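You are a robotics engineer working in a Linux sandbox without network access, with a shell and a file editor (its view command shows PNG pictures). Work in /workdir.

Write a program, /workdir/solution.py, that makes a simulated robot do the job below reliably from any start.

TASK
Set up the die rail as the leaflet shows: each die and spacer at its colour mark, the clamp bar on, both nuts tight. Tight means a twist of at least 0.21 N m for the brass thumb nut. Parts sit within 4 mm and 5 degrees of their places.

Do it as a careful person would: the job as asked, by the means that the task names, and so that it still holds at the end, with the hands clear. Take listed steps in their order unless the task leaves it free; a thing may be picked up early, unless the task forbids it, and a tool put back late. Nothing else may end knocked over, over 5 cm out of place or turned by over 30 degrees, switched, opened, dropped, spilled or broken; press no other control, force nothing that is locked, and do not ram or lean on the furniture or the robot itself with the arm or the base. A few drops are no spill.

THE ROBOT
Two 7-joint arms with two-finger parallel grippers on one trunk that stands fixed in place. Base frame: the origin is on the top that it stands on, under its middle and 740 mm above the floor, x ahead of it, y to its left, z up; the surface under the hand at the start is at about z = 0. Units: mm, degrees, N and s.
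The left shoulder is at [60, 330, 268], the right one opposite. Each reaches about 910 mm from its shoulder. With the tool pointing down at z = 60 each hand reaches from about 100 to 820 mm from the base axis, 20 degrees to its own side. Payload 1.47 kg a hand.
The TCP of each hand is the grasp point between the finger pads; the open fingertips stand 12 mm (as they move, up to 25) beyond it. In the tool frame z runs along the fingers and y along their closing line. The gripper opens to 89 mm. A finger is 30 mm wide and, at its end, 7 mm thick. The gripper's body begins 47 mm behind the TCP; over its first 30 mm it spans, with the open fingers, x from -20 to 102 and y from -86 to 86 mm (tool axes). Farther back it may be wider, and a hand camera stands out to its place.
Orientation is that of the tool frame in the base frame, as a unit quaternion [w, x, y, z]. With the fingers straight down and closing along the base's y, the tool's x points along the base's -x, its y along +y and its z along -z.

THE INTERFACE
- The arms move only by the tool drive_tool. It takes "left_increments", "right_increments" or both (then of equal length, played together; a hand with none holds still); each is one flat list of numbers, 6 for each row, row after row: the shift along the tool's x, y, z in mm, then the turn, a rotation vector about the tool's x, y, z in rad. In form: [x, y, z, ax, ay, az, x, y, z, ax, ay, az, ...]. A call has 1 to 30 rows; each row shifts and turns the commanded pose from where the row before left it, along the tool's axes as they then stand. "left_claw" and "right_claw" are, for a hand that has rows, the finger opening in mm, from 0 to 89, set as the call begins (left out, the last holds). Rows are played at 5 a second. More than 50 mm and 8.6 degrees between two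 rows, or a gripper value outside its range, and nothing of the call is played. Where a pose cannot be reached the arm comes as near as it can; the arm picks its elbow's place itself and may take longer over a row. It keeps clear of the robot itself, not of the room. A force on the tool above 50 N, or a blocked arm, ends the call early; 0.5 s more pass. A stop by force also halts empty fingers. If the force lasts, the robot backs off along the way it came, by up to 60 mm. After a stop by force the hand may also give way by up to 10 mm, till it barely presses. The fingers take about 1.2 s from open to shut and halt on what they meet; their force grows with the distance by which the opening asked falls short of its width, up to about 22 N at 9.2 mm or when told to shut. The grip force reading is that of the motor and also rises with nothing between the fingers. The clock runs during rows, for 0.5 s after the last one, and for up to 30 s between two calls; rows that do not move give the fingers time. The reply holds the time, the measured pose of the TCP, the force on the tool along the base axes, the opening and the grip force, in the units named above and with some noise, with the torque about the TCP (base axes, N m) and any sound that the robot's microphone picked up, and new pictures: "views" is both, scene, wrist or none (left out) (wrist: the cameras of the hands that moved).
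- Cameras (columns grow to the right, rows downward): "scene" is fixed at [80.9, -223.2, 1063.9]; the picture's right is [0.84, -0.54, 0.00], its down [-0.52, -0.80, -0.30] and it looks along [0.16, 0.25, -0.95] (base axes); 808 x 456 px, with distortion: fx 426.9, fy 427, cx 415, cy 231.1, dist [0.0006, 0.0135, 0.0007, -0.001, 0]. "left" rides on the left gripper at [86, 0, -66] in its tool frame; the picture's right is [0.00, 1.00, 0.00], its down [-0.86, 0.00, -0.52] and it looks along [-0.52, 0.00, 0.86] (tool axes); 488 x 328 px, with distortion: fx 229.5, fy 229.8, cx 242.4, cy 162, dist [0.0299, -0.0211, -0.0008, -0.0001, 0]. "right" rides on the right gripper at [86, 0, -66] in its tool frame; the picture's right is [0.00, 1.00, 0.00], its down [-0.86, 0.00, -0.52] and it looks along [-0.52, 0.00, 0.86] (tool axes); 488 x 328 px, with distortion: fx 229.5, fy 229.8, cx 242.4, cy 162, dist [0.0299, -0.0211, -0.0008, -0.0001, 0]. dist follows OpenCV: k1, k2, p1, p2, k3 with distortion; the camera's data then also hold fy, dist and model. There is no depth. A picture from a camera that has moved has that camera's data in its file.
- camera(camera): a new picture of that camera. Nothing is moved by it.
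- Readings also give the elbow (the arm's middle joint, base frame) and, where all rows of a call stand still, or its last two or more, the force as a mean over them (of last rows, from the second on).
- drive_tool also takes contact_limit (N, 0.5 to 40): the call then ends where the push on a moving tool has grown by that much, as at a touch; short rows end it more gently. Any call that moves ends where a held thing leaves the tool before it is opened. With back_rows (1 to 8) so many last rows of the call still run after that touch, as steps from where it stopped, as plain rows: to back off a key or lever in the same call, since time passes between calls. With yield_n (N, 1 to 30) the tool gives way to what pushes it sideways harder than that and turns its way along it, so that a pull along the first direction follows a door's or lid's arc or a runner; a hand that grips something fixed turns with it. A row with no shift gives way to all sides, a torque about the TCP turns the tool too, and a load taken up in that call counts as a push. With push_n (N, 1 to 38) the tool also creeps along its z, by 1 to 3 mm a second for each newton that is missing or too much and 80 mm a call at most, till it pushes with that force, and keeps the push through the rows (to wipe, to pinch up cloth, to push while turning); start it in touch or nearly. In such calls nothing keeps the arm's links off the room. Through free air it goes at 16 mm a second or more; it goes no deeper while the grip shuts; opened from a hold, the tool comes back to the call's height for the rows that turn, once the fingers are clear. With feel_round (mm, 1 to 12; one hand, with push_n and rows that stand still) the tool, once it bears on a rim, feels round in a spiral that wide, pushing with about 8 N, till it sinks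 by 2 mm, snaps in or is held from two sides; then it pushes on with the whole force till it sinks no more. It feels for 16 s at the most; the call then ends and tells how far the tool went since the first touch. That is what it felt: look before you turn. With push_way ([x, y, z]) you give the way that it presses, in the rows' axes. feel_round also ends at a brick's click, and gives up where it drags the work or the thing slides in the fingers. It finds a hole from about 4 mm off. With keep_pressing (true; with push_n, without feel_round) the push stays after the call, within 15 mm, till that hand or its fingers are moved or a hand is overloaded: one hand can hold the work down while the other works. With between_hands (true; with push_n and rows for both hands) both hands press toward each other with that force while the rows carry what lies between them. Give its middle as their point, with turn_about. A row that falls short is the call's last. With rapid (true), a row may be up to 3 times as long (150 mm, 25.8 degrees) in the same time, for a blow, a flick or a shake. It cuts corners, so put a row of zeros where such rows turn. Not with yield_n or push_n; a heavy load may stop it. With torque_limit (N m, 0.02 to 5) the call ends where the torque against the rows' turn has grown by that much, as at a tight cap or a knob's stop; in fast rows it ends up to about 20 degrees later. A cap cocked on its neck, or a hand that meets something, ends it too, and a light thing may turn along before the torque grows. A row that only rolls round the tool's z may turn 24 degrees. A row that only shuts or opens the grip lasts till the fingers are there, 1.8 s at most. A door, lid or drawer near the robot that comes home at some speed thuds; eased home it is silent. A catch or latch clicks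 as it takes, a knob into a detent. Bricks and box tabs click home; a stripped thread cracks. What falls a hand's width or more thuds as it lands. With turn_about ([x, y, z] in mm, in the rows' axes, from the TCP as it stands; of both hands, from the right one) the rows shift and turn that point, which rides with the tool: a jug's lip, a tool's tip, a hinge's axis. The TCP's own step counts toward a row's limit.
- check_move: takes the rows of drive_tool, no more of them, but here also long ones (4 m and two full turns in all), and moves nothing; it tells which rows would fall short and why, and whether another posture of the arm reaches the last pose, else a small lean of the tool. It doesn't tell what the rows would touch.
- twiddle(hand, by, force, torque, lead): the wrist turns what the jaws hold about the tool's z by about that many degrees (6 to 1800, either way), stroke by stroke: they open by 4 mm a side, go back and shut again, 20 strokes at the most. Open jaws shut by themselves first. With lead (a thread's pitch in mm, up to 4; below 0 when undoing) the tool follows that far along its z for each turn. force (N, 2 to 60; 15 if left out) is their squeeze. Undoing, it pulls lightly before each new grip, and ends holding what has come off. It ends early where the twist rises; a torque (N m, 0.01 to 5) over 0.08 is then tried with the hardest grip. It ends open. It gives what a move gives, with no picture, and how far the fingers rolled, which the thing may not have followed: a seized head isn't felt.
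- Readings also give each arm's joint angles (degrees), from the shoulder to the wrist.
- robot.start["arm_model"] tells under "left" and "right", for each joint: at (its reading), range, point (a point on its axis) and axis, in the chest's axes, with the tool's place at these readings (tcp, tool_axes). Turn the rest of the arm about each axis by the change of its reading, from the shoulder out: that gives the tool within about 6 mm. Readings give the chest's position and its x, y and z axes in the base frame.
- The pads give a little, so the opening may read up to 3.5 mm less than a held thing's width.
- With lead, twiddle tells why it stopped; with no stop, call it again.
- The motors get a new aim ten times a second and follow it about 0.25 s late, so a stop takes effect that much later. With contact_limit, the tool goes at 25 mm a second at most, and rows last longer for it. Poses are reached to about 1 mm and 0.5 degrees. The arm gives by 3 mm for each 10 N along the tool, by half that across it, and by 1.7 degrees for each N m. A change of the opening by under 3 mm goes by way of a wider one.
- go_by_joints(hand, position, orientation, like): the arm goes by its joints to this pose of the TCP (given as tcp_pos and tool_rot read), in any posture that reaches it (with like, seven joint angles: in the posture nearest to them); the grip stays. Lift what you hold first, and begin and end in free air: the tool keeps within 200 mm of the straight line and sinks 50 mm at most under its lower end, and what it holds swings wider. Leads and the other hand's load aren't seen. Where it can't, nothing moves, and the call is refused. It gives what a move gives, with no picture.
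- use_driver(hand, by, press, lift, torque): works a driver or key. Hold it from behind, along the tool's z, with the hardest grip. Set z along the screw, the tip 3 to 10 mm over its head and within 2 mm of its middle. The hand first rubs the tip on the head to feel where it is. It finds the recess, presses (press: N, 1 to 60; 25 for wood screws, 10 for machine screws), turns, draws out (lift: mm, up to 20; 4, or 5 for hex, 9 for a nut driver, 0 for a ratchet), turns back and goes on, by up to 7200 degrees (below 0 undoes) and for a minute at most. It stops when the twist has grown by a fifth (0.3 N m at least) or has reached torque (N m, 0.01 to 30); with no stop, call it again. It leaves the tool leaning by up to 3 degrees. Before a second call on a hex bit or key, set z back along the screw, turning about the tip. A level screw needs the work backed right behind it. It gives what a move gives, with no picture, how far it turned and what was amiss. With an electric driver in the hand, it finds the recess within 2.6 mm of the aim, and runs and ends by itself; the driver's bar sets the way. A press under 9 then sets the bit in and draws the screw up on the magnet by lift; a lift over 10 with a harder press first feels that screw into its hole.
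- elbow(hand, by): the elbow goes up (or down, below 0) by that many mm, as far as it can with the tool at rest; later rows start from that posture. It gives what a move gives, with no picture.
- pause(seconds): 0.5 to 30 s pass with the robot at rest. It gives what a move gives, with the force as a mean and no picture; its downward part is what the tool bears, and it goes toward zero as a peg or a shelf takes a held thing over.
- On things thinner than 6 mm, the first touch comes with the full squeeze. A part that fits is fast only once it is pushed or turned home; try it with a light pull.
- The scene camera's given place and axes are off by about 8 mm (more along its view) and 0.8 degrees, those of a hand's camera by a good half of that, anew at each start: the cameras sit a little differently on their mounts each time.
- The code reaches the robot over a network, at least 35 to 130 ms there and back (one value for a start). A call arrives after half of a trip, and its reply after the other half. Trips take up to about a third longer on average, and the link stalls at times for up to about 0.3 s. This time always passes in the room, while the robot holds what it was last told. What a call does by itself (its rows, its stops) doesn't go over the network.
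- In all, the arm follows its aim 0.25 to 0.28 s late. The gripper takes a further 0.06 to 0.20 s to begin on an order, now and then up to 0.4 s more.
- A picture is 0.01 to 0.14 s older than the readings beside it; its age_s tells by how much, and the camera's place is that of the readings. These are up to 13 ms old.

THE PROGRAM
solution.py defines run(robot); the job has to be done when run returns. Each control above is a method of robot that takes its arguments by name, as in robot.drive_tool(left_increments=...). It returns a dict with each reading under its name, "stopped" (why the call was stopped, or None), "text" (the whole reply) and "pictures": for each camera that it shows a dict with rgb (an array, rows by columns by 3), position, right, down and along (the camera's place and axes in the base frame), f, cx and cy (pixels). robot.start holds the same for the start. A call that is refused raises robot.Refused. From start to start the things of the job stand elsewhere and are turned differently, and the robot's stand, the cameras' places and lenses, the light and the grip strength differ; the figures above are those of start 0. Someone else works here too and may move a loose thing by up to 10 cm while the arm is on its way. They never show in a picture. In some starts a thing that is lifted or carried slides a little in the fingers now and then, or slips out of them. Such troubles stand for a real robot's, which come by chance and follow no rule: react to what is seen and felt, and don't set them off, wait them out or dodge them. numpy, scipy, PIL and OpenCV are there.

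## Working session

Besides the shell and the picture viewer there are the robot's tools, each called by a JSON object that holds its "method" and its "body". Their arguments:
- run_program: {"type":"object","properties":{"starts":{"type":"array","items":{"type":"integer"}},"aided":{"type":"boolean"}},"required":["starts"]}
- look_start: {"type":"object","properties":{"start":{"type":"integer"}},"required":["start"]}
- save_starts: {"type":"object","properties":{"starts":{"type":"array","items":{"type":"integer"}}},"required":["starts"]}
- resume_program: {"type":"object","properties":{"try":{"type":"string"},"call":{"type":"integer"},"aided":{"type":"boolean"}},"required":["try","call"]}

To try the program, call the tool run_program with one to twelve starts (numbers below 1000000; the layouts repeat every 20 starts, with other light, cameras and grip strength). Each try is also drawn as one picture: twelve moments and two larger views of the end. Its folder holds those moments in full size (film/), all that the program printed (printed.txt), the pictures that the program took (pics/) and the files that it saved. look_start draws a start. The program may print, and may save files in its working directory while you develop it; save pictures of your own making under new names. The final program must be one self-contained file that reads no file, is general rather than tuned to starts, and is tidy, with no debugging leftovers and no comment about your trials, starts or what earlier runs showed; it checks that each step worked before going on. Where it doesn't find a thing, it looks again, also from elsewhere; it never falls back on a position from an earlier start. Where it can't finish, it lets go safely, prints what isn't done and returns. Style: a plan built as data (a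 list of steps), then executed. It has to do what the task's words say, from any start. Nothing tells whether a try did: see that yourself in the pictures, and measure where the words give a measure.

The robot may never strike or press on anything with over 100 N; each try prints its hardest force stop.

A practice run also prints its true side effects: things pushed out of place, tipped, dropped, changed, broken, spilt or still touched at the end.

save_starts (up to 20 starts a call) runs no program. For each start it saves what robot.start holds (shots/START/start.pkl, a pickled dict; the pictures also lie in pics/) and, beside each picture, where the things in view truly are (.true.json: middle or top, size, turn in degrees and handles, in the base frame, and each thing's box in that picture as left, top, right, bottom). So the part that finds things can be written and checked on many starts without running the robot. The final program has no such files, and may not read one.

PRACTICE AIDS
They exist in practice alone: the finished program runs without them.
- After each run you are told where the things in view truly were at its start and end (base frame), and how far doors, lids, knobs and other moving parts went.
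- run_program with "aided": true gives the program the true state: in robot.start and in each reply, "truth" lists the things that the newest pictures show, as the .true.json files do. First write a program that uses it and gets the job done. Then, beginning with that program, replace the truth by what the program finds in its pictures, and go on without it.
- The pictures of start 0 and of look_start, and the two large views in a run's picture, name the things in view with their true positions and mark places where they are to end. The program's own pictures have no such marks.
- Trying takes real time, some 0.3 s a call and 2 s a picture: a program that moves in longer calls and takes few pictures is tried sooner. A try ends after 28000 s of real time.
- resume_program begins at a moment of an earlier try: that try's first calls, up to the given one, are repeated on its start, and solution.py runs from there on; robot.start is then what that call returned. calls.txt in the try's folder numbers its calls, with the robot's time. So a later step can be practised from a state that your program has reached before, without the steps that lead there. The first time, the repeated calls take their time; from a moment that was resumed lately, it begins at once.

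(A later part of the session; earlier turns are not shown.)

```bash
cd /workdir; cat src/a_*.py src/b_*.py
```

```text
"""Set up the die rail: seat six dies and two spacers, lay the clamp bar on, tighten both nuts.

The hand cameras are calibrated on the rail's colour marks. Every thing is then found by matching
its known shape in several pictures, and grips and paths are checked against those shapes.
Units are mm, degrees and N; a pose is a 4 x 4 matrix in the base frame.
"""
import itertools
from contextlib import suppress
from dataclasses import dataclass, replace
from functools import cached_property, lru_cache

import cv2
import numpy as np
from numpy.linalg import inv, norm
from scipy.optimize import least_squares
from scipy.sparse.csgraph import dijkstra
from scipy.spatial.transform import Rotation


class Trouble(Exception):
    """A step did not work as planned; it may be tried again."""


class Refusal(Trouble):
    """The robot did not accept a call, and nothing moved."""


# ---------------------------------------------------------------- poses

X, Y, Z = np.eye(3)


def unit(vectors):
    return vectors / (norm(vectors, axis=-1, keepdims=True) + 1e-12)


def grid(*axes):
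    return np.stack(np.meshgrid(*axes, indexing="ij"), -1).reshape(-1, len(axes)).astype(float)


def frame(axes=np.eye(3), origin=(0, 0, 0)):
    axes, origin = np.asarray(axes, float), np.asarray(origin, float)
    pose = np.zeros(np.broadcast_shapes(axes.shape[:-2], origin.shape[:-1]) + (4, 4))
    pose[..., :3, :3], pose[..., :3, 3], pose[..., 3, 3] = axes, origin, 1
    return pose


def shift(*origin):
    return frame(origin=origin if len(origin) == 3 else origin[0])


def spin(vectors):
    """The rotation matrices of rotation vectors in degrees."""
    angle = np.radians(norm(vectors, axis=-1))[..., None, None]
    cross = np.cross(np.eye(3), unit(vectors)[..., None, :])
    return np.eye(3) + np.sin(angle) * cross + (1 - np.cos(angle)) * cross @ cross


def turn(axis, degrees):
    return frame(spin(np.asarray(degrees, float)[..., None] * axis))


def twist(pose):
    """The rotation vector of a pose, in degrees."""
    return np.degrees(Rotation.from_matrix(pose[..., :3, :3]).as_rotvec())


def apply(pose, points):
    return points @ np.swapaxes(pose[..., :3, :3], -1, -2) + (
        pose[..., None, :3, 3] if np.ndim(points) > 1 else pose[..., :3, 3])


def nudge(pose, steps, pivot):
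    """The pose turned about a point by steps[:3] (degrees) and shifted by steps[3:]."""
    axes = spin(steps[..., :3])
    return frame(axes, pivot + steps[..., 3:] - (axes @ pivot[..., None])[..., 0]) @ pose


def difference(start, end):
    """The steps that nudge one pose onto another, about its origin."""
    return np.r_[twist(end @ inv(start)), end[:3, 3] - start[:3, 3]]


def lean(pose):
    """The angle between a pose's z axis and the vertical, in degrees."""
    return np.degrees(np.arccos(np.clip(pose[..., 2, 2], -1, 1)))


# ---------------------------------------------------------------- shapes

DIRECTIONS = (turn(Z, 137.508 * np.arange(200)) @ turn(Y, np.degrees(np.arccos(np.linspace(-1, 1, 200)))))[:, :3, 2]


class Solid:
    """A convex outline drawn out along an axis. A thin one is a label on another solid."""

    def __init__(self, outline, low, high, material, axis=2):
        outline = np.array(outline, float)
        order = np.argsort([a for a in range(3) if a != axis] + [axis])
        self.rims = [np.c_[outline, np.full(len(outline), h)][:, order] for h in sorted((low, high))]
        self.corners = np.vstack(self.rims)
        self.low, self.high = self.corners.min(0), self.corners.max(0)
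        way = np.eye(3)[axis]
        walls = unit(np.cross(np.roll(self.rims[0], -1, 0) - self.rims[0], way))
        walls *= np.sign(walls[0] @ (self.rims[0][0] - self.corners.mean(0)))
        self.normals = np.vstack([walls, -way, way])
        self.offsets = (self.normals @ self.corners.T).max(1)
        self.material = material
        self.thin = (self.high - self.low).min() < 0.5

    def distance(self, points):
        """Below zero inside; outside, never more than the true distance."""
        gap = (self.normals @ points.T - self.offsets[:, None]).max(0)
        return np.where(gap > 0, np.maximum(gap, norm(points - points.clip(self.low, self.high), axis=1)), gap)

    def cast(self, eye, rays):
        """After how many of their lengths the rays meet the solid."""
        slope = (self.normals @ rays.T).astype(np.float32) + 1e-9
        crossing = (self.offsets - self.normals @ eye).astype(np.float32)[:, None] / slope
        enter, leave = np.where(slope < 0, crossing, 0).max(0), np.where(slope > 0, crossing, np.inf).min(0)
        return np.where((enter > 0) & (enter < leave), enter, np.inf)

    def edges(self):
        """Each edge's two ends and the normals of the faces that meet there."""
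        count = len(self.rims[0])
        for i in range(count):
            yield self.rims[0][i], self.rims[1][i], self.normals[(i - 1) % count], self.normals[i]
            for side, rim in enumerate(self.rims):
                yield rim[i], rim[(i + 1) % count], self.normals[i], self.normals[count + side]

    def patches(self, spacing):
        """Points spread over the faces, with their normals and areas."""
        for normal, offset in zip(self.normals, self.offsets):
            corners = self.corners[abs(self.corners @ normal - offset) < 1e-6]
            first = unit(corners[1] - corners[0])
            axes = np.array([first, np.cross(normal, first)])
            low, size = (corners @ axes.T).min(0), np.ptp(corners @ axes.T, axis=0)
            if size.min() > 0.5:
                counts = np.maximum(1, np.round(size / spacing)).astype(int)
                cells = low + grid(*[(np.arange(n) + 0.5) / n for n in counts]) * size
                points = cells @ axes + normal * offset
                yield points[self.distance(points) < 1e-6], normal, np.prod(size / counts)

    def cloud(self, spacing):
        """Points on the edges and faces, for collision tests."""
        edges = [np.linspace(start, end, 2 + int(norm(end - start) / spacing))[1:-1] for start, end, *_ in self.edges()]
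        return np.vstack([self.corners] + edges + [points for points, *_ in self.patches(1.6 * spacing)])


def box(x0, x1, y0, y1, z0, z1, material):
    return Solid([(x0, y0), (x1, y0), (x1, y1), (x0, y1)], z0, z1, material)


def peg(x, y, radius, z0, z1, material, sides=12):
    angles = (np.arange(sides) + 0.5) * 2 * np.pi / sides
    return Solid(np.c_[x + radius * np.cos(angles), y + radius * np.sin(angles)], z0, z1, material)


class Shape:
    """A rigid shape, the attitudes in which it rests, and the turns that leave it looking the same."""

    def __init__(self, solids, spacing, rests=(np.eye(4),), twins=1, margin=0.0):
        self.solids, self.spacing, self.margin = solids, spacing, margin
        self.thick = [solid for solid in solids if not solid.thin]
        self.corners = np.vstack([solid.corners for solid in solids])
        self.hull = box(*np.c_[self.corners.min(0), self.corners.max(0)].ravel(), "any")
        self.middle = self.hull.corners.mean(0)
        self.radius = norm(self.corners - self.middle, axis=1).max()
        self.rests = np.array([self.grounded(rest) for rest in rests])
        self.twins = turn(Z, np.arange(twins) * 360 / twins)

    def grounded(self, attitude):
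        """The pose with this attitude that stands on the table, its middle over the origin."""
        return shift(*-apply(attitude, self.middle)[:2], -apply(attitude, self.corners)[:, 2].min()) @ attitude

    @cached_property
    def stances(self):
        """The rests, most upright first; those that lean, to either side."""
        sides = turn(Z, [0, 180])
        return [rest @ side for rest in sorted(self.rests, key=lean) for side in sides[:1 + (1 < lean(rest) < 179)]]

    def distance(self, points, cap=25.0):
        low, high = points.min(0) - cap, points.max(0) + cap
        near = [solid for solid in self.thick if (solid.low < high).all() and (solid.high > low).all()]
        return np.min([np.full(len(points), cap)] + [solid.distance(points) for solid in near], axis=0)

    def hides(self, points, eye):
        rays = points + 0.5 * unit(eye - points) - eye
        return np.min([solid.cast(eye, rays) for solid in self.thick], axis=0) < 1

    @cached_property
    def cloud(self):
        return np.vstack([solid.cloud(self.spacing) for solid in self.thick])

    @cached_property
    def skin(self):
        """Points, normals, areas and materials of the outer faces."""
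        rows, materials = [], []
        for solid in self.solids:
            for points, normal, area in solid.patches(self.spacing):
                bare = np.all([other.distance(points + 0.05 * normal) > 0 for other in self.solids], axis=0)
                rows += [np.r_[point, normal, area] for point in points[bare]]
                materials += [solid.material] * int(bare.sum())
        rows = np.array(rows)
        return rows[:, :3], rows[:, 3:6], rows[:, 6], np.array(materials)

    @cached_property
    def outline(self):
        """Points, directions, the two face normals and lengths of the pieces of real edges."""
        rows = []
        for solid in self.solids:
            for start, end, one, two in solid.edges():
                length = norm(end - start)
                if length < 0.5:
                    continue
                count = max(1, round(length / (0.7 * self.spacing)))
                points = start + np.outer((np.arange(count) + 0.5) / count, end - start)
                filled = sum(self.distance(points + 0.1 * unit(a * one + b * two)) < 0
                             for a in (-1, 1) for b in (-1, 1))
                keep = filled == 0 if solid.thin else filled % 2 == 1
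                rows += [np.r_[point, (end - start) / length, one, two, length / count] for point in points[keep]]
        rows = np.array(rows)
        return rows[:, :3], rows[:, 3:6], rows[:, 6:9], rows[:, 9:12], rows[:, 12]

    def seen_edges(self, eye):
        """Which edge pieces show from an eye in the shape's frame; blunt ones only at the outline."""
        points, _, one, two, _ = self.outline
        sharp = (one * two).sum(1) < 0.75
        rim = ((eye - points) * one).sum(1) * ((eye - points) * two).sum(1) < 0
        return (sharp | rim) & ~self.hides(points, eye)

    @cached_property
    def sights(self):
        """Which skin points and edge pieces show from each of the DIRECTIONS."""
        eyes = self.middle + DIRECTIONS * (170 + self.radius)
        return (np.array([~self.hides(self.skin[0], eye) for eye in eyes]),
                np.array([self.seen_edges(eye) for eye in eyes]))


BODY, FLANGE, TANG, SHOULDER = 12.0, 20.0, 10.0, 18.0   # a die's half widths; its flange's foot and top
DIE_TOP, SPACER_TOP = 52.0, 40.0
NUT_HEAD, NUT_TOP = 10.0, 22.0
BAR_TOP, KNOB_TOP = 7.0, 43.0
SEAT, WALL, STUD_TOP = 24.0, 32.0, 50.0                 # heights on the rail
STOP, STUD_X, STUD_Y, MARK_Y = 153.4, 187.0, -25.1, -52.7

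ROW = [("blue", 60), ("white", 25), ("black", 30), ("red", 50),
       ("green", 35), ("black", 30), ("yellow", 30), ("purple", 40)]
MARKS = [sum(length + 0.25 for _, length in ROW[:i]) + ROW[i][1] / 2 - 150.875 for i in range(len(ROW))]


@lru_cache(None)
def die_shape(colour, length):
    """A die or, if black, a spacer: x along the rail, z up from the foot of its tang."""
    half = length / 2
    metal = "black" if colour == "black" else "steel"
    solids = [Solid([(-5, 0), (5, 0), (6.7, 2.5), (6.7, TANG), (-6.7, TANG), (-6.7, 2.5)], -half, half, metal, 0),
              box(-half, half, -FLANGE, FLANGE, TANG, SHOULDER, metal)]
    if colour == "black":
        solids.append(box(-half, half, -BODY, BODY, SHOULDER, SPACER_TOP, metal))
    else:
        solids.append(box(-half, half, -BODY, BODY, SHOULDER, 44, metal))
        for s in (-1, 1):
            solids += [Solid([(0, 44), (s * BODY, 44), (s * BODY, DIE_TOP), (s * 8, DIE_TOP)], -half, half, metal, 0),
                       box(2 - half, half - 2, s * BODY, s * (BODY + 0.2), 26, 48, colour),
                       box(1.5 - half, half - 1.5, s * 13, s * 19.2, SHOULDER, SHOULDER + 0.2, colour)]
    side = 110.0 if colour == "black" else 103.2
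    return Shape(solids, 5.0, [np.eye(4), turn(X, 33.7), turn(X, side), turn(Y, 90), turn(X, 180)], twins=2)


NUT = Shape([peg(0, 0, 7.2, 0, NUT_HEAD, "brass"), peg(0, 0, 15, NUT_HEAD, NUT_TOP, "brass"),
             peg(0, 0, 4.2, NUT_TOP, NUT_TOP + 0.1, "brass")], 3.5, turn(X, [0, 55, 90, 180]), twins=12)
KNOB = Shape([peg(0, 0, 8.8, BAR_TOP, KNOB_TOP, "red", 16)], 5.0, turn(X, [0, 45, 90]), twins=16)
BAR = Shape([box(-203, 203, -12, 12, 0, BAR_TOP, "steel"), *KNOB.solids]
            + [peg(s * STUD_X, 0, 4.8, BAR_TOP, BAR_TOP + 0.1, "any") for s in (-1, 1)], 7.0, turn(X, [0, 90]), twins=2)
RAIL = Shape([box(-210, 210, -65.3, 30, 0, 12, "rail"), box(-210, 210, -65.3, -7.8, 12, SEAT, "rail"),
              box(-210, 210, 7.8, 30, 12, SEAT, "rail"), box(-210, 210, -40, -21.5, SEAT, WALL, "rail")]
             + [solid for s in (-1, 1) for solid in (
                 box(s * STOP, s * 210, -7.8, 7.8, 12, SEAT, "rail"),
                 box(s * STOP, s * 210, -21.5, 30, SEAT, 31, "rail"),
                 box(s * 210, s * 232, -29, -6, 0, 4, "rail"), peg(s * 221, -17.6, 5, 4, 7, "steel"),
                 peg(s * STUD_X, STUD_Y, 4, WALL, STUD_TOP, "steel"))]
             + [box(x - length / 2 + 0.8, x + length / 2 - 0.8, MARK_Y - 10.1, MARK_Y + 10.1, SEAT, SEAT + 0.2,
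                    "any" if colour == "black" else colour) for (colour, length), x in zip(ROW, MARKS)], 6.0)
BLOCK = Shape([box(-36, 36, -140, 140, 0, 9, "wood")] + [box(-36, 36, low, high, 9, 20, "wood") for low, high in (
    (-140, -120), (-105, -45), (-30, 30), (45, 105), (120, 140))], 12.0, twins=2)
REST = Shape([box(-130, 130, -51, -7, 0, 6, "wood"), box(-60, 60, -7, 51, 0, 6, "wood")]
             + [solid for s in (-1, 1) for solid in (
                 box(s * 102, s * 118, -51, -7, 6, 14, "wood"), peg(s * 35, 29, 3.5, 6, 16, "wood", 8))], 10.0)
LEAFLET = Shape([Solid([(3, 0), (0, 2), (184, 264), (187, 262)], -210, 210, "paper", 0),
                 Solid([(3, 0), (187, 262), (187, 0)], -165, 165, "any", 0), box(-210, 210, 6, 187, 0, 3, "any")],
                20.0, margin=6.0)
TRUNK = Shape([peg(0, 0, 52, 0, 60, "any"), box(-125, 55, -35, 35, 60, 105, "any"),
               Solid([(40, 105), (-25, 105), (-275, 900), (-215, 900)], -28, 28, "any", 1)]
              + [peg(60, y, radius, 0, top, "any") for y in (-330, 330) for radius, top in ((67, 15), (56, 230))]
              + [box(-60, 10, y - 25, y + 25, 0, 80, "any") for y in (-330, 330)], 20.0)
LOW_THINGS = Shape([box(-100, 900, -900, 900, 0, 72, "any")], 50.0)
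TALL_THINGS = Shape([Solid([(460, 0), (650, 275), (900, 275), (900, 0)], -900, 900, "any", 1)], 50.0)


@dataclass(eq=False)
class Thing:
    name: str
    shape: Shape
    pose: np.ndarray = None     # None while its place is not known
    views: tuple = ()           # close pictures that show it at this place
    fitted: bool = False        # it has been put on the rail

    @property
    def middle(self):
        return apply(self.pose, self.shape.middle)


def clearance(things, points, radii=0.0, cap=25.0):
    """For each set of balls (the last axis but one), its distance from the things, up to the cap."""
    flat = points.reshape(-1, 3)
    radii = np.broadcast_to(radii, points.shape[:-1]).ravel()
    result = np.full(len(flat), cap)
    x, y, z = np.ascontiguousarray(flat.T)
    for thing in things:
        reach = cap + radii.max() + thing.shape.margin
        corners = apply(thing.pose, thing.shape.hull.corners)
        (x0, y0, _), (x1, y1, z1) = corners.min(0) - reach, corners.max(0) + reach
        near = np.flatnonzero((z < z1) & (x > x0) & (x < x1) & (y > y0) & (y < y1))
        if len(near):
            gap = thing.shape.distance(apply(inv(thing.pose), flat[near]), reach) - radii[near] - thing.shape.margin
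            result[near] = np.minimum(result[near], gap)
    return result.reshape(points.shape[:-1]).min(-1)
# ---------------------------------------------------------------- arms

MOUNT = frame(np.transpose([(0, 1, 0), (-0.8559, 0, -0.5172), (-0.5172, 0, 0.8559)]), (86.4, 0, -66.1))
DOWN = turn(Y, 180)
WIDE, PAD, PAD_LENGTH = 89, 15.5, 41.0
JOINT_MARGINS = np.array([8, 8, 8, 3, 8, 8, 8])
POSTURES = np.array([(0, 0, 0, 110, 0, 70, 0), (-25, 0, 35, 110, 0, 70, 0), (25, 0, -35, 110, 0, 70, 0),
                     (-45, 10, 70, 110, 0, 70, 0), (45, 10, -70, 110, 0, 70, 0)], float)


def fingertip(opening):
    """How far the fingertips stand beyond the TCP; the fingers swing on links 55 mm long."""
    return np.sqrt(55 ** 2 - (opening / 2 - 9) ** 2) - 30


@lru_cache(None)
def gripper(opening):
    """The hand in the tool frame, at a whole number of mm of opening."""
    y, z = opening / 2, fingertip(opening)
    knee_y, knee_z = np.interp(opening, (24, WIDE), (64, 86)), np.interp(opening, (24, WIDE), (-42, -64))
    fingers, links = [], []
    for s in (-1, 1):
        fingers += [box(-PAD, PAD, s * y, s * (y + 7), z - PAD_LENGTH, z, "any"),
                    box(-9, 9, s * (y + 7), s * (y + 12.5), z - PAD_LENGTH, z - 8, "any")]
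        links.append(Solid([(s * (y + 2), z - 40), (s * (y + 19), z - 40), (s * knee_y, knee_z + 5),
                            (s * knee_y, knee_z - 10), (s * 40, -100), (s * 10, -60)], -13, 13, "any", 0))
    body = [Solid([(-22, -47), (22, -47), (38, -85), (38, -150), (-38, -150), (-38, -85)], -52, 52, "any", 1),
            box(-56, -38, -16, 16, -122, -84, "any"), peg(0, 0, 52, -185, -150, "any", 8),
            Solid([(38, -100), (84, -60), (104, -66), (112, -90), (92, -112), (38, -135)], -22, 22, "any", 1)]
    shape = Shape(fingers + links + body, 16.0)
    shape.cloud = np.vstack([solid.cloud(6.0 if solid in fingers else 16.0) for solid in shape.solids])
    return shape


def aiming(target, yaw, pitch, distance):
    """Tool poses from which the hand's camera has the target in the middle of its picture."""
    camera = turn(Z, yaw) @ turn(Y, -np.asarray(pitch)) @ DOWN @ frame(MOUNT[:3, :3])
    return shift(target) @ camera @ shift(-np.asarray(distance, float)[..., None] * Z) @ inv(MOUNT)


class Chain:
    """The joints of one arm, described at their zero readings, with balls that enclose its links."""

    def __init__(self, model, chest):
        self.limits = np.transpose(model["range"])
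        self.axes, self.points = unit(np.array(model["axis"]) @ chest[:3, :3].T), apply(chest, np.array(model["point"]))
        back = self.links(-np.array(model["at"]))
        self.axes = np.einsum("jab,jb->ja", back[:, :3, :3], self.axes)
        self.points = apply(back, self.points[:, None])[:, 0]
        axes = Rotation.from_matrix(np.transpose(model["tool_axes"])).as_matrix()
        self.tip = back[-1] @ chest @ frame(axes, model["tcp"])
        self.wrist_sense = np.sign(self.axes[6] @ self.tip[:3, 2])
        shoulder, elbow, wrist, flange = self.points[[1, 3, 5, 6]]
        balls = ([(1, centre, 75) for centre in np.linspace(shoulder, self.points[2], 5)]
                 + [(3, centre, 70) for centre in np.linspace(elbow, wrist, 6)]
                 + [(5, flange - drop * self.tip[:3, 2], 50) for drop in (50, 90, 120)])
        self.ball_links, self.ball_centres, self.radii = map(np.array, zip(*balls))
        self.housing = shoulder + 12 * Z + np.outer((-53, 53), self.axes[1])    # the shoulder motor's two ends

    def links(self, joints):
        axes = spin(joints[..., None] * self.axes)
        poses = frame(axes, self.points - (axes @ self.points[..., None])[..., 0])
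        for i in range(1, 7):
            poses[..., i, :, :] = poses[..., i - 1, :, :] @ poses[..., i, :, :]
        return poses

    def tool(self, joints):
        return self.links(joints)[..., -1, :, :] @ self.tip

    def balls(self, joints):
        return apply(self.links(joints)[..., self.ball_links, :, :], self.ball_centres[:, None])[..., 0, :]

    def solve(self, goals, seeds, rounds=25):
        """Joint angles for each goal near its seed, and whether they reach it well inside the limits."""
        joints = np.array(np.broadcast_to(seeds, (len(goals), 7)))
        stiffness = np.array([1, 1, 0.1, 1, 1, 1, 1])
        for _ in range(rounds):
            links = self.links(joints)
            tool = links[:, -1] @ self.tip
            error = np.c_[goals[:, :3, 3] - tool[:, :3, 3], 3.5 * twist(goals @ inv(tool))]
            if abs(error).max() < 0.05:
                break
            axes = (links[..., :3, :3] @ self.axes[..., None])[..., 0]
            levers = tool[:, None, :3, 3] - apply(links, self.points[:, None])[:, :, 0]
            rates = np.concatenate([np.radians(np.cross(axes, levers)), 3.5 * axes], -1) * stiffness[:, None]
            step = stiffness * (rates @ np.linalg.solve(rates.mT @ rates + 0.1 * np.eye(6), error[..., None]))[..., 0]
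            joints += step * np.minimum(1, 25 / (abs(step).max(1, keepdims=True) + 1e-9))
        inside = ((joints > self.limits[0] + JOINT_MARGINS) & (joints < self.limits[1] - JOINT_MARGINS)).all(1)
        folded_onto_foot = (joints[:, 3] > 169) & (joints[:, 1] < -75)
        return joints, inside & ~folded_onto_foot & (norm(error, axis=1) < 1)

    def postures(self, goals):
        """Joint angles in several postures for each goal, plainest first, and which of them are valid."""
        seeds = np.tile(POSTURES, (len(goals), 1))
        goals = np.repeat(goals, len(POSTURES), 0)
        away = goals[:, :3, 3] - 200 * goals[:, :3, 2] - self.points[0]
        seeds[:, 0] += self.axes[0, 2] * np.degrees(np.arctan2(away[:, 1], away[:, 0]))
        seeds[:, 6] = twist(inv(self.tool(seeds)) @ goals)[:, 2] * self.wrist_sense
        joints, valid = self.solve(goals, (self.solve(goals, seeds)[0] + 180) % 360 - 180, rounds=2)
        return joints.reshape(-1, len(POSTURES), 7), valid.reshape(-1, len(POSTURES))


class Arm:
    """One arm's controls and readings."""

    def __init__(self, robot, side):
        self.robot, self.side = robot, side
        start = robot.start
        self.chain = Chain(start["arm_model"][side], frame(np.transpose(start["chest axes"]), start["chest position"]))
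        self.reading = start
        self.aim = self.pose
        self.claw = WIDE
        outward = np.sign(self.chain.points[0, 1])
        self.rest_pose = shift(350, 630 * outward, 320) @ turn(Z, -130 * outward) @ DOWN
        self.rest_joints = self.chain.postures(self.rest_pose[None])[0][0, 0]
        self.mount = MOUNT
        self.joints_before = self.joints                    # as its last call began
        self.trail = []                                     # the joint angles at which its swings began
        self.load, self.hold, self.width = None, None, 0    # the held thing, its pose in the tool frame, its width

    def read(self, name):
        return np.array(self.reading[f"{self.side}_{name}"], float)

    @property
    def pose(self):
        return frame(Rotation.from_quat(self.read("tool_rot"), scalar_first=True).as_matrix(), self.read("tcp_pos"))

    @property
    def joints(self):
        return self.read("joint angles")

    @property
    def opening(self):
        return float(self.read("grip_width"))

    def has_lost_load(self):
        return self.opening < self.width - 6

    def call(self, control, **arguments):
        """Run a control that may move the arm, and tell why it was stopped, if it was."""
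        self.joints_before = self.joints
        try:
            self.reading = getattr(self.robot, control)(**arguments)
        except self.robot.Refused as refusal:
            raise Refusal(f"{control} was refused: {refusal}") from None
        if self.load and self.has_lost_load():
            raise Trouble(f"the {self.load.name} slipped out of the fingers")
        return self.reading["stopped"]

    def drive(self, rows, claw=None, **options):
        if claw is not None:
            self.claw = options[f"{self.side}_claw"] = float(np.clip(claw, 0, WIDE))
        stopped = self.call("drive_tool", **{f"{self.side}_increments": np.ravel(rows).tolist()}, **options)
        if stopped or "push_n" in options:
            self.aim = self.pose
        return stopped

    def rows(self, start, goal, step):
        """Equal rows along the straight line between two poses."""
        move = inv(start) @ goal
        angles = twist(move)
        count = int(np.clip(np.ceil(max(norm(move[:3, 3]) / step, norm(angles) / 7)), 1, 28))
        return [np.r_[move[:3, 3] @ spin(angles * i / count), np.radians(angles)] / count for i in range(count)]

    def glide(self, goal, step=25.0, **options):
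        """Go along a straight line; after a touch, the aim lies on that line, as far as the tool got."""
        start, steps = self.aim, difference(self.aim, goal)
        self.aim = goal
        stopped = self.drive(self.rows(start, goal, step) + [np.zeros(6)] * 2, **options)
        if stopped and "as was asked" in stopped:
            share = np.clip((self.pose - start)[:3, 3] @ steps[3:] / (steps[3:] @ steps[3:] + 1e-9), 0, 1)
            self.aim = nudge(start, share * steps, start[:3, 3])
        return stopped

    def move(self, goal, step=25.0, may_fall_short=False, **options):
        if self.glide(goal, step, **options):
            raise Trouble(f"the {self.side} hand met something")
        if norm(difference(self.pose, goal)) > 7:
            self.aim = self.pose
            if not may_fall_short:
                raise Trouble(f"the {self.side} hand fell short of its goal")

    def may_reach(self, goal):
        """Whether the robot's own model allows a pose; it is asked only about poses near its body."""
        if norm(goal[:2, 3] - grid([60], [-330, 0, 330]), axis=1).min() > 250:
            return True
        move = inv(self.aim) @ goal
        row = np.r_[move[:3, 3], np.radians(twist(move))].tolist()
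        return "no clear posture" not in self.robot.check_move(**{f"{self.side}_increments": row})["text"]

    def press(self, force, rows=np.zeros((8, 6)), **options):
        """Creep straight down until the hand pushes with this force."""
        return self.drive(rows, push_n=force, push_way=(-self.aim[2, :3]).tolist(), **options)

    def swing(self, joints, goal, splits=3):
        """Go straight in the joints. With a load, a swing that is refused as a whole is made in parts."""
        self.trail.append(self.joints)
        try:
            stopped = self.call("go_by_joints", hand=self.side, position=goal[:3, 3].tolist(), like=joints.tolist(),
                                orientation=Rotation.from_matrix(goal[:3, :3]).as_quat(scalar_first=True).tolist())
        except Refusal:
            if not (self.load and splits):
                raise
            halfway = (self.joints + joints) / 2
            self.swing(halfway, self.chain.tool(halfway), splits - 1)
            self.swing(joints, goal, splits - 1)
            return
        self.aim = self.pose if stopped else goal
        if stopped:
            raise Trouble(f"the arm was stopped on its way: {stopped}")

    def unwind(self, elbow_height):
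        """A wrist that runs into its limit drags the elbow down: roll it back, and lift the elbow again."""
        self.aim = self.pose
        self.glide(self.aim @ turn(Z, -0.7 * self.joints[6] * self.chain.wrist_sense))
        sunk = float(elbow_height - self.read("elbow")[2])
        if sunk > 20:
            self.call("elbow", hand=self.side, by=sunk)
        self.aim = self.pose

    def set_claw(self, opening):
        self.drive(np.zeros((5, 6)), claw=opening)

    def picture(self):
        self.drive(np.zeros((1, 6)), views="wrist")
        return self.reading["pictures"][self.side]

    def cloud(self):
        """Points on the hand and on what it holds, in the tool frame."""
        hand = gripper(round(max(self.opening, 12))).cloud
        return np.vstack([hand, apply(self.hold, self.load.shape.cloud)]) if self.load else hand
```

```bash
cd /workdir; cat src/c_*.py src/d_*.py
```

```text
# ---------------------------------------------------------------- motion

DETOURS = np.array([(0, 0, 70), (-40, 0, 160), (90, 0, 60), (-170, 0, 90), (30, 130, 110), (30, -130, 110)])
BODY_GIVES = 1.5, 14, 28        # the body's model is cautious, and the robot guards itself: a tight way may cut into it


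class Mover:
    """Moves the arms clear of the things, the table, the robot and each other."""

    def __init__(self, robot):
        self.arms = [Arm(robot, "left"), Arm(robot, "right")]
        self.trunk = Thing("trunk", TRUNK, np.eye(4))
        self.things = [self.trunk]

    def other(self, arm):
        return self.arms[arm is self.arms[0]]

    def known(self, *without):
        held = [arm.load for arm in self.arms]
        return [thing for thing in self.things if thing.pose is not None and thing not in held + list(without)]

    def obstacles(self, *without):
        """The known things, and the space in which the others may stand."""
        spaces = {TALL_THINGS if thing.shape is LEAFLET else LOW_THINGS for thing in self.things if thing.pose is None}
        return self.known(*without) + [Thing("unseen", space, np.eye(4)) for space in spaces]

    def hand_room(self, poses, cloud, *without, cap=25.0):
        """The clearance of points that ride with the tool, at each of its poses."""
        points = apply(poses, cloud)
        return np.minimum(clearance(self.obstacles(*without), points, cap=cap), points[..., 2].min(-1))

    def link_room(self, arm, joints):
        """The clearance of an arm's links from the things and the table."""
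        balls, radii = arm.chain.balls(joints), arm.chain.radii
        return np.minimum(clearance(self.obstacles(self.trunk), balls, radii), (balls[..., 2] - radii).min(-1))

    def body_room(self, arm, joints, cloud, as_is=False):
        """The clearance of an arm and its hand from the rest of the robot. An idle arm counts as parked."""
        other, radii = self.other(arm), arm.chain.radii
        beside = other.joints if as_is or other.load else other.rest_joints
        hand, tools = other.chain.tool(beside), arm.chain.tool(joints)
        things = [Thing("hand", gripper(round(max(other.opening, 12))), hand)]
        things += [replace(other.load, pose=hand @ other.hold)] if other.load else []
        balls, points = arm.chain.balls(joints), apply(tools, cloud[::5])
        theirs, housing = other.chain.balls(beside), apply(other.chain.links(beside)[0], other.chain.housing)

        def apart(one, one_radii, two, two_radii):
            gaps = norm(one[..., None, :] - two[..., None, :, :], axis=-1)
            return (gaps - np.reshape(one_radii, (-1, 1)) - two_radii).min((-1, -2))

        return np.min([clearance([self.trunk] + things, balls[..., 2:, :], radii[2:]), clearance(things, points),
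                       apart(balls, radii, theirs, radii) - 20, apart(points, 0, theirs, radii),
                       apart(balls, radii, housing, 82), apart(apply(tools, gripper(WIDE).corners), 0, housing, 82),
                       apart(points, 0, balls[..., :9, :], radii[:9] - 10),
                       apart(balls[..., 10:, :], radii[10:], balls[..., :3, :], radii[:3] - 10)], axis=0)

    def reach(self, arm, goals, cloud, onward=(), tightest=0):
        """The best joint angles for each goal and its onward poses, and their cost: infinite where there are none."""
        joints, valid = arm.chain.postures(goals)
        tightness = np.zeros(valid.shape)
        for poses in goals, *onward:
            if valid.any():
                there, reached = arm.chain.solve(poses[valid.nonzero()[0]], joints[valid])
                tightness[valid] = np.maximum(tightness[valid], 8 - self.body_room(arm, there, cloud))
                valid[valid] = reached & (self.link_room(arm, there) > 8) & (tightness[valid] <= tightest)
        strain = (abs(joints[..., 2]) / 40 + np.maximum(0, abs(joints[..., 6]) - 140) / 20 + tightness / 3
                  + np.maximum(0, joints[..., 3] - 160) / 8 + np.maximum(0, 40 - joints[..., 3]) / 10)
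        cost = np.where(valid, strain + abs(joints - arm.joints).max(-1) / 300, np.inf)
        best = np.arange(len(goals)), cost.argmin(1)
        return joints[best], cost[best]

    def sweep_is_clear(self, arm, start, end, cloud, give):
        """Whether the straight way in the joints is free; near its ends it may be as narrow as they are."""
        path = np.linspace(start, end, 3 + int(abs(end - start).max() / 3))
        tools = arm.chain.tool(path)
        places = tools[:, :3, 3]
        if (norm(np.cross(places - places[0], unit(places[-1] - places[0])), axis=1).max() > 150
                or places[:, 2].min() < places[[0, -1], 2].min() - 35):
            return False
        for room, wanted, slack in ((self.hand_room(tools, cloud), 20, 1.5), (self.link_room(arm, path), 8, 1.5),
                                    (self.body_room(arm, path, cloud, as_is=True), 8, give)):
            for i in 0, -1:
                wanted = np.minimum(wanted, room[i] - slack + 0.08 * norm(places - places[i], axis=1))
            if (room < wanted).any():
                return False
        return True

    def route(self, arm, joints, cloud):
        """The joint angles to pass on the shortest free way, if need be through higher, nearer or earlier poses."""
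        if self.sweep_is_clear(arm, arm.joints, joints, cloud, BODY_GIVES[0]):
            return []
        seeds = np.repeat([*np.linspace(arm.joints, joints, 4), arm.rest_joints], len(DETOURS), 0)
        vias, valid = arm.chain.solve(shift(np.resize(DETOURS, (len(seeds), 3))) @ arm.chain.tool(seeds), seeds)
        vias = np.array([*vias[valid], *arm.trail[-4:], arm.rest_joints])
        room = np.minimum(self.link_room(arm, vias), self.body_room(arm, vias, cloud, as_is=True))
        stops = np.array([arm.joints, joints, *vias[(self.hand_room(arm.chain.tool(vias), cloud) > 14) & (room > 6)]])
        for give in BODY_GIVES:
            lengths = 40 + norm(stops[:, None] - stops, axis=-1)
            is_clear = lru_cache(None)(lambda a, b: self.sweep_is_clear(arm, stops[a], stops[b], cloud, give))
            while (towards_goal := dijkstra(lengths, indices=1, return_predecessors=True)[1])[0] >= 0:
                route = [0]
                while route[-1] != 1:
                    route.append(towards_goal[route[-1]])
                blocked = next((leg for leg in itertools.pairwise(route) if not is_clear(*sorted(leg))), None)
                if not blocked:
                    return stops[route[1:-1]]
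                lengths[blocked] = lengths[blocked[::-1]] = np.inf
        raise Trouble(f"no clear way for the {arm.side} arm")

    def travel(self, arm, goal, joints):
        """Go to a pose in free air, once the other arm is out of the way."""
        if not self.other(arm).load and joints is not arm.rest_joints:
            self.park(self.other(arm))
        for via in self.route(arm, joints, arm.cloud()):
            arm.swing(via, arm.chain.tool(via))
        arm.swing(joints, goal)

    def go_to_one(self, arm, goals, costs):
        """Go to the cheapest of these poses that is free and in reach."""
        cloud = arm.cloud()
        order = [i for i in np.argsort(costs) if np.isfinite(costs[i])]
        for first in range(0, len(order), 16):
            batch = np.array(order[first:first + 16])
            batch = batch[self.hand_room(goals[batch], cloud) > 14]
            if not len(batch):
                continue
            joints, strain = self.reach(arm, goals[batch], cloud)
            for i in np.argsort(costs[batch] + strain)[:min(3, np.isfinite(strain).sum())]:
                try:
                    return self.travel(arm, goals[batch[i]], joints[i])
                except Trouble:
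                    continue
        raise Trouble(f"the {arm.side} arm cannot get there")

    def park(self, arm):
        if abs(arm.joints - arm.rest_joints).max() > 10:
            self.travel(arm, arm.rest_pose, arm.rest_joints)
# ---------------------------------------------------------------- pictures

# How each material looks next to the mat: clusters of (share, middle, spread) in the logarithms of
# red over green, blue over green and brightness. Upright steel and black faces mirror the mat.
LOOKS = {
    "any": [],
    "mat": [(0.94, (0, 0, 0), (0.024, 0.02, 0.19)), (0.06, (0.02, 0.01, -0.55), (0.035, 0.025, 0.35))],
    "wood": [(0.7, (0.28, 0.08, 0.66), (0.03, 0.03, 0.22)), (0.3, (0.28, 0.04, -0.17), (0.05, 0.04, 0.3))],
    "rail": [(0.75, (0.23, 0.21, -0.32), (0.025, 0.025, 0.38)), (0.25, (0.13, 0.14, -1.4), (0.1, 0.09, 0.4))],
    "paper": [(1, (0.24, 0.09, 0.36), (0.025, 0.03, 0.42))],
    "steel": [(0.6, (0.25, 0.15, 0.08), (0.028, 0.027, 0.45)), (0.15, (0.25, 0.13, -0.27), (0.08, 0.11, 0.3)),
              (0.25, (0.06, 0.03, -0.56), (0.045, 0.03, 0.22))],
    "black": [(0.4, (0.23, 0.16, -0.46), (0.025, 0.022, 0.25)), (0.6, (0.19, 0.1, -1.18), (0.075, 0.04, 0.28))],
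    "brass": [(0.65, (0.45, -0.76, -0.03), (0.05, 0.16, 0.33)), (0.2, (0.28, -0.73, -0.77), (0.09, 0.32, 0.25)),
              (0.15, (0.27, -0.37, 0.74), (0.06, 0.18, 0.2))],
    "blue": [(0.6, (-0.15, 0.63, -0.53), (0.1, 0.06, 0.36)), (0.4, (0.03, 0.5, -0.33), (0.07, 0.07, 0.34))],
    "white": [(1, (0.23, 0.1, 0.35), (0.025, 0.03, 0.37))],
    "red": [(0.5, (1.13, 0.06, -0.68), (0.17, 0.04, 0.28)), (0.5, (0.92, 0.1, -0.06), (0.2, 0.035, 0.3))],
    "green": [(0.55, (-0.32, -0.27, -0.33), (0.09, 0.06, 0.37)), (0.45, (-0.57, -0.42, -0.8), (0.09, 0.05, 0.25))],
    "yellow": [(0.6, (0.43, -1.0, -0.52), (0.04, 0.21, 0.27)), (0.4, (0.39, -0.59, 0.07), (0.04, 0.16, 0.33))],
    "purple": [(0.6, (0.69, 0.78, -0.3), (0.08, 0.09, 0.35)), (0.4, (0.52, 0.57, -0.2), (0.08, 0.1, 0.33))]}
MATERIALS = list(LOOKS)
TINTS = np.arange(-1, 1.7, 0.015), np.arange(-1.7, 1.2, 0.015), np.arange(-2.6, 1.6, 0.12)
LINK = Shape([peg(0, 0, 62, -55, 55, "any", 8)], 50.0)


@lru_cache(None)
def likeness_table(material):
    """For all the TINTS, the logarithm of their likelihood on this material, in twelfths."""
    density = np.full([len(axis) for axis in TINTS], 0.02, np.float32)
    for share, middle, spread in LOOKS[material]:
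        bells = [np.float32(np.exp(-0.5 * ((axis - m) / s) ** 2) / (2.507 * s))
                 for axis, m, s in zip(TINTS, middle, spread)]
        density += share * np.einsum("i,j,k->ijk", *bells)
    return np.int8(np.round(12 * np.log(density))).ravel()


def sample(image, pixels, method=cv2.INTER_LINEAR):
    """An image's values at a table of pixels; zero outside."""
    return cv2.remap(image, np.asarray(pixels, np.float32), None, method)


class View:
    """A picture of a hand's camera, free of distortion, and where the robot stood when it was taken."""

    def __init__(self, arm, other):
        picture = arm.picture()
        axes = Rotation.from_matrix(np.transpose([picture["right"], picture["down"], picture["along"]])).as_matrix()
        self.arm, self.tool = arm, frame(axes @ MOUNT[:3, :3].T, arm.pose[:3, 3])
        self.lens = np.array([[picture["f"], 0, picture["cx"]], [0, picture["fy"], picture["cy"]], [0, 0, 1]])
        self.size = picture["rgb"].shape[1::-1]
        maps = cv2.initUndistortRectifyMap(self.lens, np.array(picture["dist"]), None, self.lens, self.size, cv2.CV_32F)
        self.rgb = cv2.remap(np.asarray(picture["rgb"], np.uint8), *maps, cv2.INTER_CUBIC, None, cv2.BORDER_REPLICATE)
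        self.robot = [Thing("hand", gripper(round(max(each.opening, 12))), pose)
                      for each, pose in ((arm, self.tool), (other, other.pose))]
        self.robot += [Thing("link", LINK, shift(centre))
                       for each in (arm, other) for centre in each.chain.balls(each.joints)]

    @property
    def pose(self):
        return self.tool @ self.arm.mount

    @property
    def eye(self):
        return self.pose[:3, 3]

    @property
    def projection(self):
        return self.lens @ inv(self.pose)[:3]

    def project(self, points):
        """The pixels and depths of points."""
        seen = apply(self.projection, points)
        return seen[..., :2] / np.maximum(seen[..., 2:], 1), seen[..., 2]

    def rays(self, pixels):
        return np.c_[pixels, np.ones(len(pixels))] @ (self.pose[:3, :3] @ inv(self.lens)).T

    def on_level(self, pixels, height):
        rays = self.rays(pixels)
        return self.eye + rays * ((height - self.eye[2]) / np.minimum(rays[:, 2:], -1e-3))

    def frames(self, points, border=0):
        pixels, depth = self.project(points)
        return (depth > 20) & (pixels > border).all(-1) & (pixels < np.subtract(self.size, border)).all(-1)

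    def render(self, things):
        """The depth of the robot and the things, grown a little, and their materials at half size."""
        rows, columns = self.size[1] // 2, self.size[0] // 2
        rays = self.rays(2 * grid(range(rows), range(columns))[:, ::-1] + 0.5).reshape(rows, columns, 3)
        depth, material = np.full((rows, columns), 9999, np.float32), np.zeros((rows, columns), np.uint8)
        for thing in self.robot + things:
            projection, eye = self.projection @ thing.pose, apply(inv(thing.pose), self.eye)
            for solid in thing.shape.solids:
                corners = apply(projection, solid.corners)
                pixels = corners[:, :2] / np.maximum(corners[:, 2:], 1) / 2
                (left, top), (right, bottom) = np.clip([pixels.min(0) - 1, pixels.max(0) + 2], 0, (columns, rows))
                window = np.s_[int(top):int(bottom), int(left):int(right)]
                if corners[:, 2].max() > 20 and depth[window].size:
                    hit = solid.cast(eye, rays[window].reshape(-1, 3) @ thing.pose[:3, :3]).reshape(depth[window].shape)
                    material[window][hit < depth[window]] = MATERIALS.index(solid.material)
                    depth[window] = np.minimum(depth[window], hit)
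        depth = cv2.resize(cv2.erode(depth, None), self.size, interpolation=cv2.INTER_NEAREST)
        depth[:3] = depth[-3:] = depth[:, :3] = depth[:, -3:] = 0
        return depth, material

    def shows(self, points, depth):
        pixels, far = self.project(points)
        return (far > 20) & (far < sample(depth, pixels[None], cv2.INTER_NEAREST)[0] + 2)

    @cached_property
    def tints(self):
        """Each pixel's colour next to the mat's, as its index among the TINTS."""
        pixels = self.rgb[::4, ::4].reshape(-1, 3).astype(np.float32)
        red, green, blue = pixels.T
        mat = pixels[(green > 1.06 * red) & (green > 1.03 * blue) & (green > 50)]
        mat = np.median(mat, axis=0) if len(mat) > 200 else np.float32([85, 108, 91])
        logs = cv2.log(self.rgb.astype(np.float32) + 8) - np.log(mat + 8)
        tints = cv2.split(cv2.transform(logs, np.array([[1, -1, 0], [0, -1, 1], [1 / 3, 1 / 3, 1 / 3]])))
        cells = [np.searchsorted((axis[1:] + axis[:-1]) / 2, tint) for axis, tint in zip(TINTS, tints)]
        return np.int32(np.ravel_multi_index(cells, [len(axis) for axis in TINTS]))

    def likeness(self, material):
        """The logarithm of each pixel's likelihood if it shows this material."""
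        return likeness_table(material)[self.tints] / np.float32(12)

    def grain(self):
        """For each pixel, how clearly an edge runs there, times the cosine and sine of twice its direction."""
        image = cv2.GaussianBlur(np.sqrt(self.rgb.astype(np.float32)), (0, 0), 0.7)
        across, down = (cv2.Sobel(image, -1, *order) for order in ((1, 0), (0, 1)))
        xx, yy, xy = (cv2.transform(product, np.ones((1, 3))) for product in (across ** 2, down ** 2, across * down))
        return cv2.merge([(yy - xx) / (xx + yy + 8), -2 * xy / (xx + yy + 8)])

    def blobs(self, colour):
        """The middles of the patches of a strong colour, in pixels."""
        hue, saturation, value = cv2.split(cv2.cvtColor(self.rgb, cv2.COLOR_RGB2HSV))
        middle, spread = {"blue": (222, 20), "red": (358, 15), "yellow": (48, 13), "purple": (285, 24)}[colour]
        mask = (abs((2.0 * hue - middle + 180) % 360 - 180) < spread) & (saturation > 85) & (value > 45)
        outlines = cv2.findContours(mask.astype(np.uint8), cv2.RETR_EXTERNAL, cv2.CHAIN_APPROX_SIMPLE)[0]
        moments = [cv2.moments(cv2.convexHull(outline)) for outline in outlines]
        return np.array([(m["m10"] / m["m00"], m["m01"] / m["m00"]) for m in moments if m["m00"] > 25]).reshape(-1, 2)

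    def nearest_edges(self, pixels, normals, reach):
        """How far along each normal the best edge lies, and how strong it is."""
        image = cv2.GaussianBlur(self.rgb.astype(np.float32), (0, 0), 0.5)
        offsets = np.arange(-reach - 1, reach + 1.01, 0.25)
        lines = pixels[:, None] + offsets[:, None] * normals[:, None]
        along = (normals[:, ::-1] * (1, -1))[:, None]
        profiles = sum(sample(image, lines + side * along, cv2.INTER_CUBIC) for side in (-1, 0, 1)) / 3
        slopes, offsets = norm(profiles[:, 4:] - profiles[:, :-4], axis=2), offsets[3:-3]
        before, here, after = slopes[:, :-2], slopes[:, 1:-1], slopes[:, 2:]
        merit = np.where((here >= after) & (here > before), here * np.exp(-0.5 * (offsets / reach) ** 2), 0)
        best = np.arange(len(pixels)), merit.argmax(1)
        between = (before - after)[best] / np.minimum((before - 2 * here + after)[best], -1e-6)
        return offsets[best[1]] + 0.125 * between.clip(-1, 1), np.where(merit[best] > 0, here[best], 0)


def fit_edges(views, shape, depths, place, slack, reaches=(2.5, 2, 1.5)):
    """The steps for which place(steps, view) lays the shape's edges on those in the pictures."""
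    steps = np.zeros(len(slack))
    for reach in reaches:
        matches = []
        for view, depth in zip(views, depths):
            pose = place(steps, view)
            seen = shape.seen_edges(apply(inv(pose), view.eye)) & view.shows(apply(pose, shape.outline[0]), depth)
            if seen.any():
                points, ways, lengths = (shape.outline[i][seen] for i in (0, 1, 4))
                pixels = view.project(apply(pose, points))[0]
                along = view.project(apply(pose, points + ways * lengths[:, None]))[0] - pixels
                normals = unit(along[:, ::-1] * (1, -1))
                offsets, strengths = view.nearest_edges(pixels, normals, reach)
                weights = np.sqrt(np.clip((strengths - 3) / 22, 0, 1) * np.minimum(1, norm(along, axis=1) / 4))
                found = pixels + offsets[:, None] * normals
                if reach <= 2:
                    across = abs(found @ normals.T - (pixels * normals).sum(1))
                    beside = abs(found @ unit(along).T - (pixels * unit(along)).sum(1)) < 0.5 * norm(along, axis=1) + 1
                    rivals = beside & (abs(normals @ normals.T) > 0.9) & (across < abs(offsets)[:, None] - 0.2)
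                    weights[rivals.any(1)] = 0
                matches.append((view, points, found, normals * weights[:, None]))

        def misfit(trial):
            return np.concatenate([0.3 * trial / slack] + [
                ((view.project(apply(place(trial, view), points))[0] - pixels) * normals).sum(1)
                for view, points, pixels, normals in matches])

        steps = least_squares(misfit, steps, loss="cauchy", f_scale=0.2 * reach, max_nfev=8).x
    return steps


def slide(pose, steps, pivot):
    """The pose turned about the vertical by steps[0] and shifted along the table by steps[1:3]."""
    return nudge(pose, np.array([0, 0, *steps[:3], 0]), pivot)


STRONG_MARKS = {colour: np.array([x, MARK_Y, SEAT]) for (colour, _), x in zip(ROW, MARKS)
                if colour in ("blue", "red", "yellow", "purple")}


def find_rail(views):
    """The rail's rough pose from its row of colour marks, or None."""
    spots = [{colour: view.on_level(view.blobs(colour), SEAT) for colour in STRONG_MARKS} for view in views]
    best, most = None, 2.0
    for seen, (one, two) in itertools.product(spots, itertools.combinations(STRONG_MARKS, 2)):
        for start, end in itertools.product(seen[one], seen[two]):
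            if abs(norm(end - start) / norm(STRONG_MARKS[two] - STRONG_MARKS[one]) - 1) > 0.08:
                continue
            pose = (shift((start + end) / 2) @ turn(Z, np.degrees(np.arctan2(*(end - start)[1::-1])))
                    @ shift(-(STRONG_MARKS[one] + STRONG_MARKS[two]) / 2))
            hits = np.array([[norm(each[colour] - apply(pose, mark), axis=1).min(initial=99)
                              for colour, mark in STRONG_MARKS.items()] for each in spots])
            support = np.exp(-(hits / 22) ** 2).sum()
            if support > most and (hits < 10).all(1).any():
                best, most = pose, support
    return best


def calibrate(views, arms, rail, others):
    """Find how each camera sits on its mount, and the rail's exact pose, from pictures of the rail."""
    slack = np.r_[3, 30, 30, np.tile([0.7, 0.7, 0.7, 5, 5, 5], len(arms))]

    def mount(steps, arm):
        own = steps[3:].reshape(-1, 6)[arms.index(arm)]
        return arm.mount @ frame(spin(own[:3]), own[3:])

    def place(steps, view):
        return view.pose @ inv(view.tool @ mount(steps, view.arm)) @ slide(rail.pose, steps, rail.middle)

    def accept(steps):
        rail.pose = slide(rail.pose, steps, rail.middle)
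        for arm in arms:
            arm.mount = mount(steps, arm)

    matches = []
    for view in views:
        depth = view.render(others)[0]
        for colour, mark in STRONG_MARKS.items():
            blobs, half = view.blobs(colour), dict(ROW)[colour] / 2
            gaps = norm(view.on_level(blobs, SEAT) - apply(rail.pose, mark), axis=1)
            whole = view.shows(apply(rail.pose, mark + grid([-half - 6, 0, half + 6], [-15, 15], [0])), depth).all()
            if whole and gaps.min(initial=99) < 30:
                matches.append((view, mark, blobs[gaps.argmin()]))

    def misfit(steps):
        return np.concatenate([0.5 * steps / slack] + [
            view.project(apply(place(steps, view), mark))[0] - blob for view, mark, blob in matches])

    steps = least_squares(misfit, np.zeros(len(slack)), loss="soft_l1", f_scale=0.7).x
    errors = norm(misfit(steps)[len(slack):].reshape(-1, 2), axis=1)
    for arm in arms:
        if sum(view.arm is arm and error < 2 for (view, *_), error in zip(matches, errors)) < 7:
            raise Trouble(f"the {arm.side} camera has seen too few of the rail's marks")
    accept(steps)
    accept(fit_edges(views, RAIL, [view.render(others)[0] for view in views], place, slack, (2.5, 2, 1.5, 1.5)))


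def find_table(views):
    """The table's top, from where the pictures show the mat."""
    points = np.vstack([view.on_level(4 * np.argwhere(cv2.erode(
        np.uint8(view.likeness("mat")[::4, ::4] > 3), None))[:, ::-1], 0) for view in views])
    cells = np.unique(np.round(points[norm(points, axis=1) < 1300, :2] / 10), axis=0) * 10
    bounds = []
    for values in cells.T:
        levels, counts = np.unique(values, return_counts=True)
        bounds += list(levels[counts >= 12][[0, -1]] + (-5, 5))
    return Shape([box(*bounds, -200, -8, "mat")], 500.0)
```

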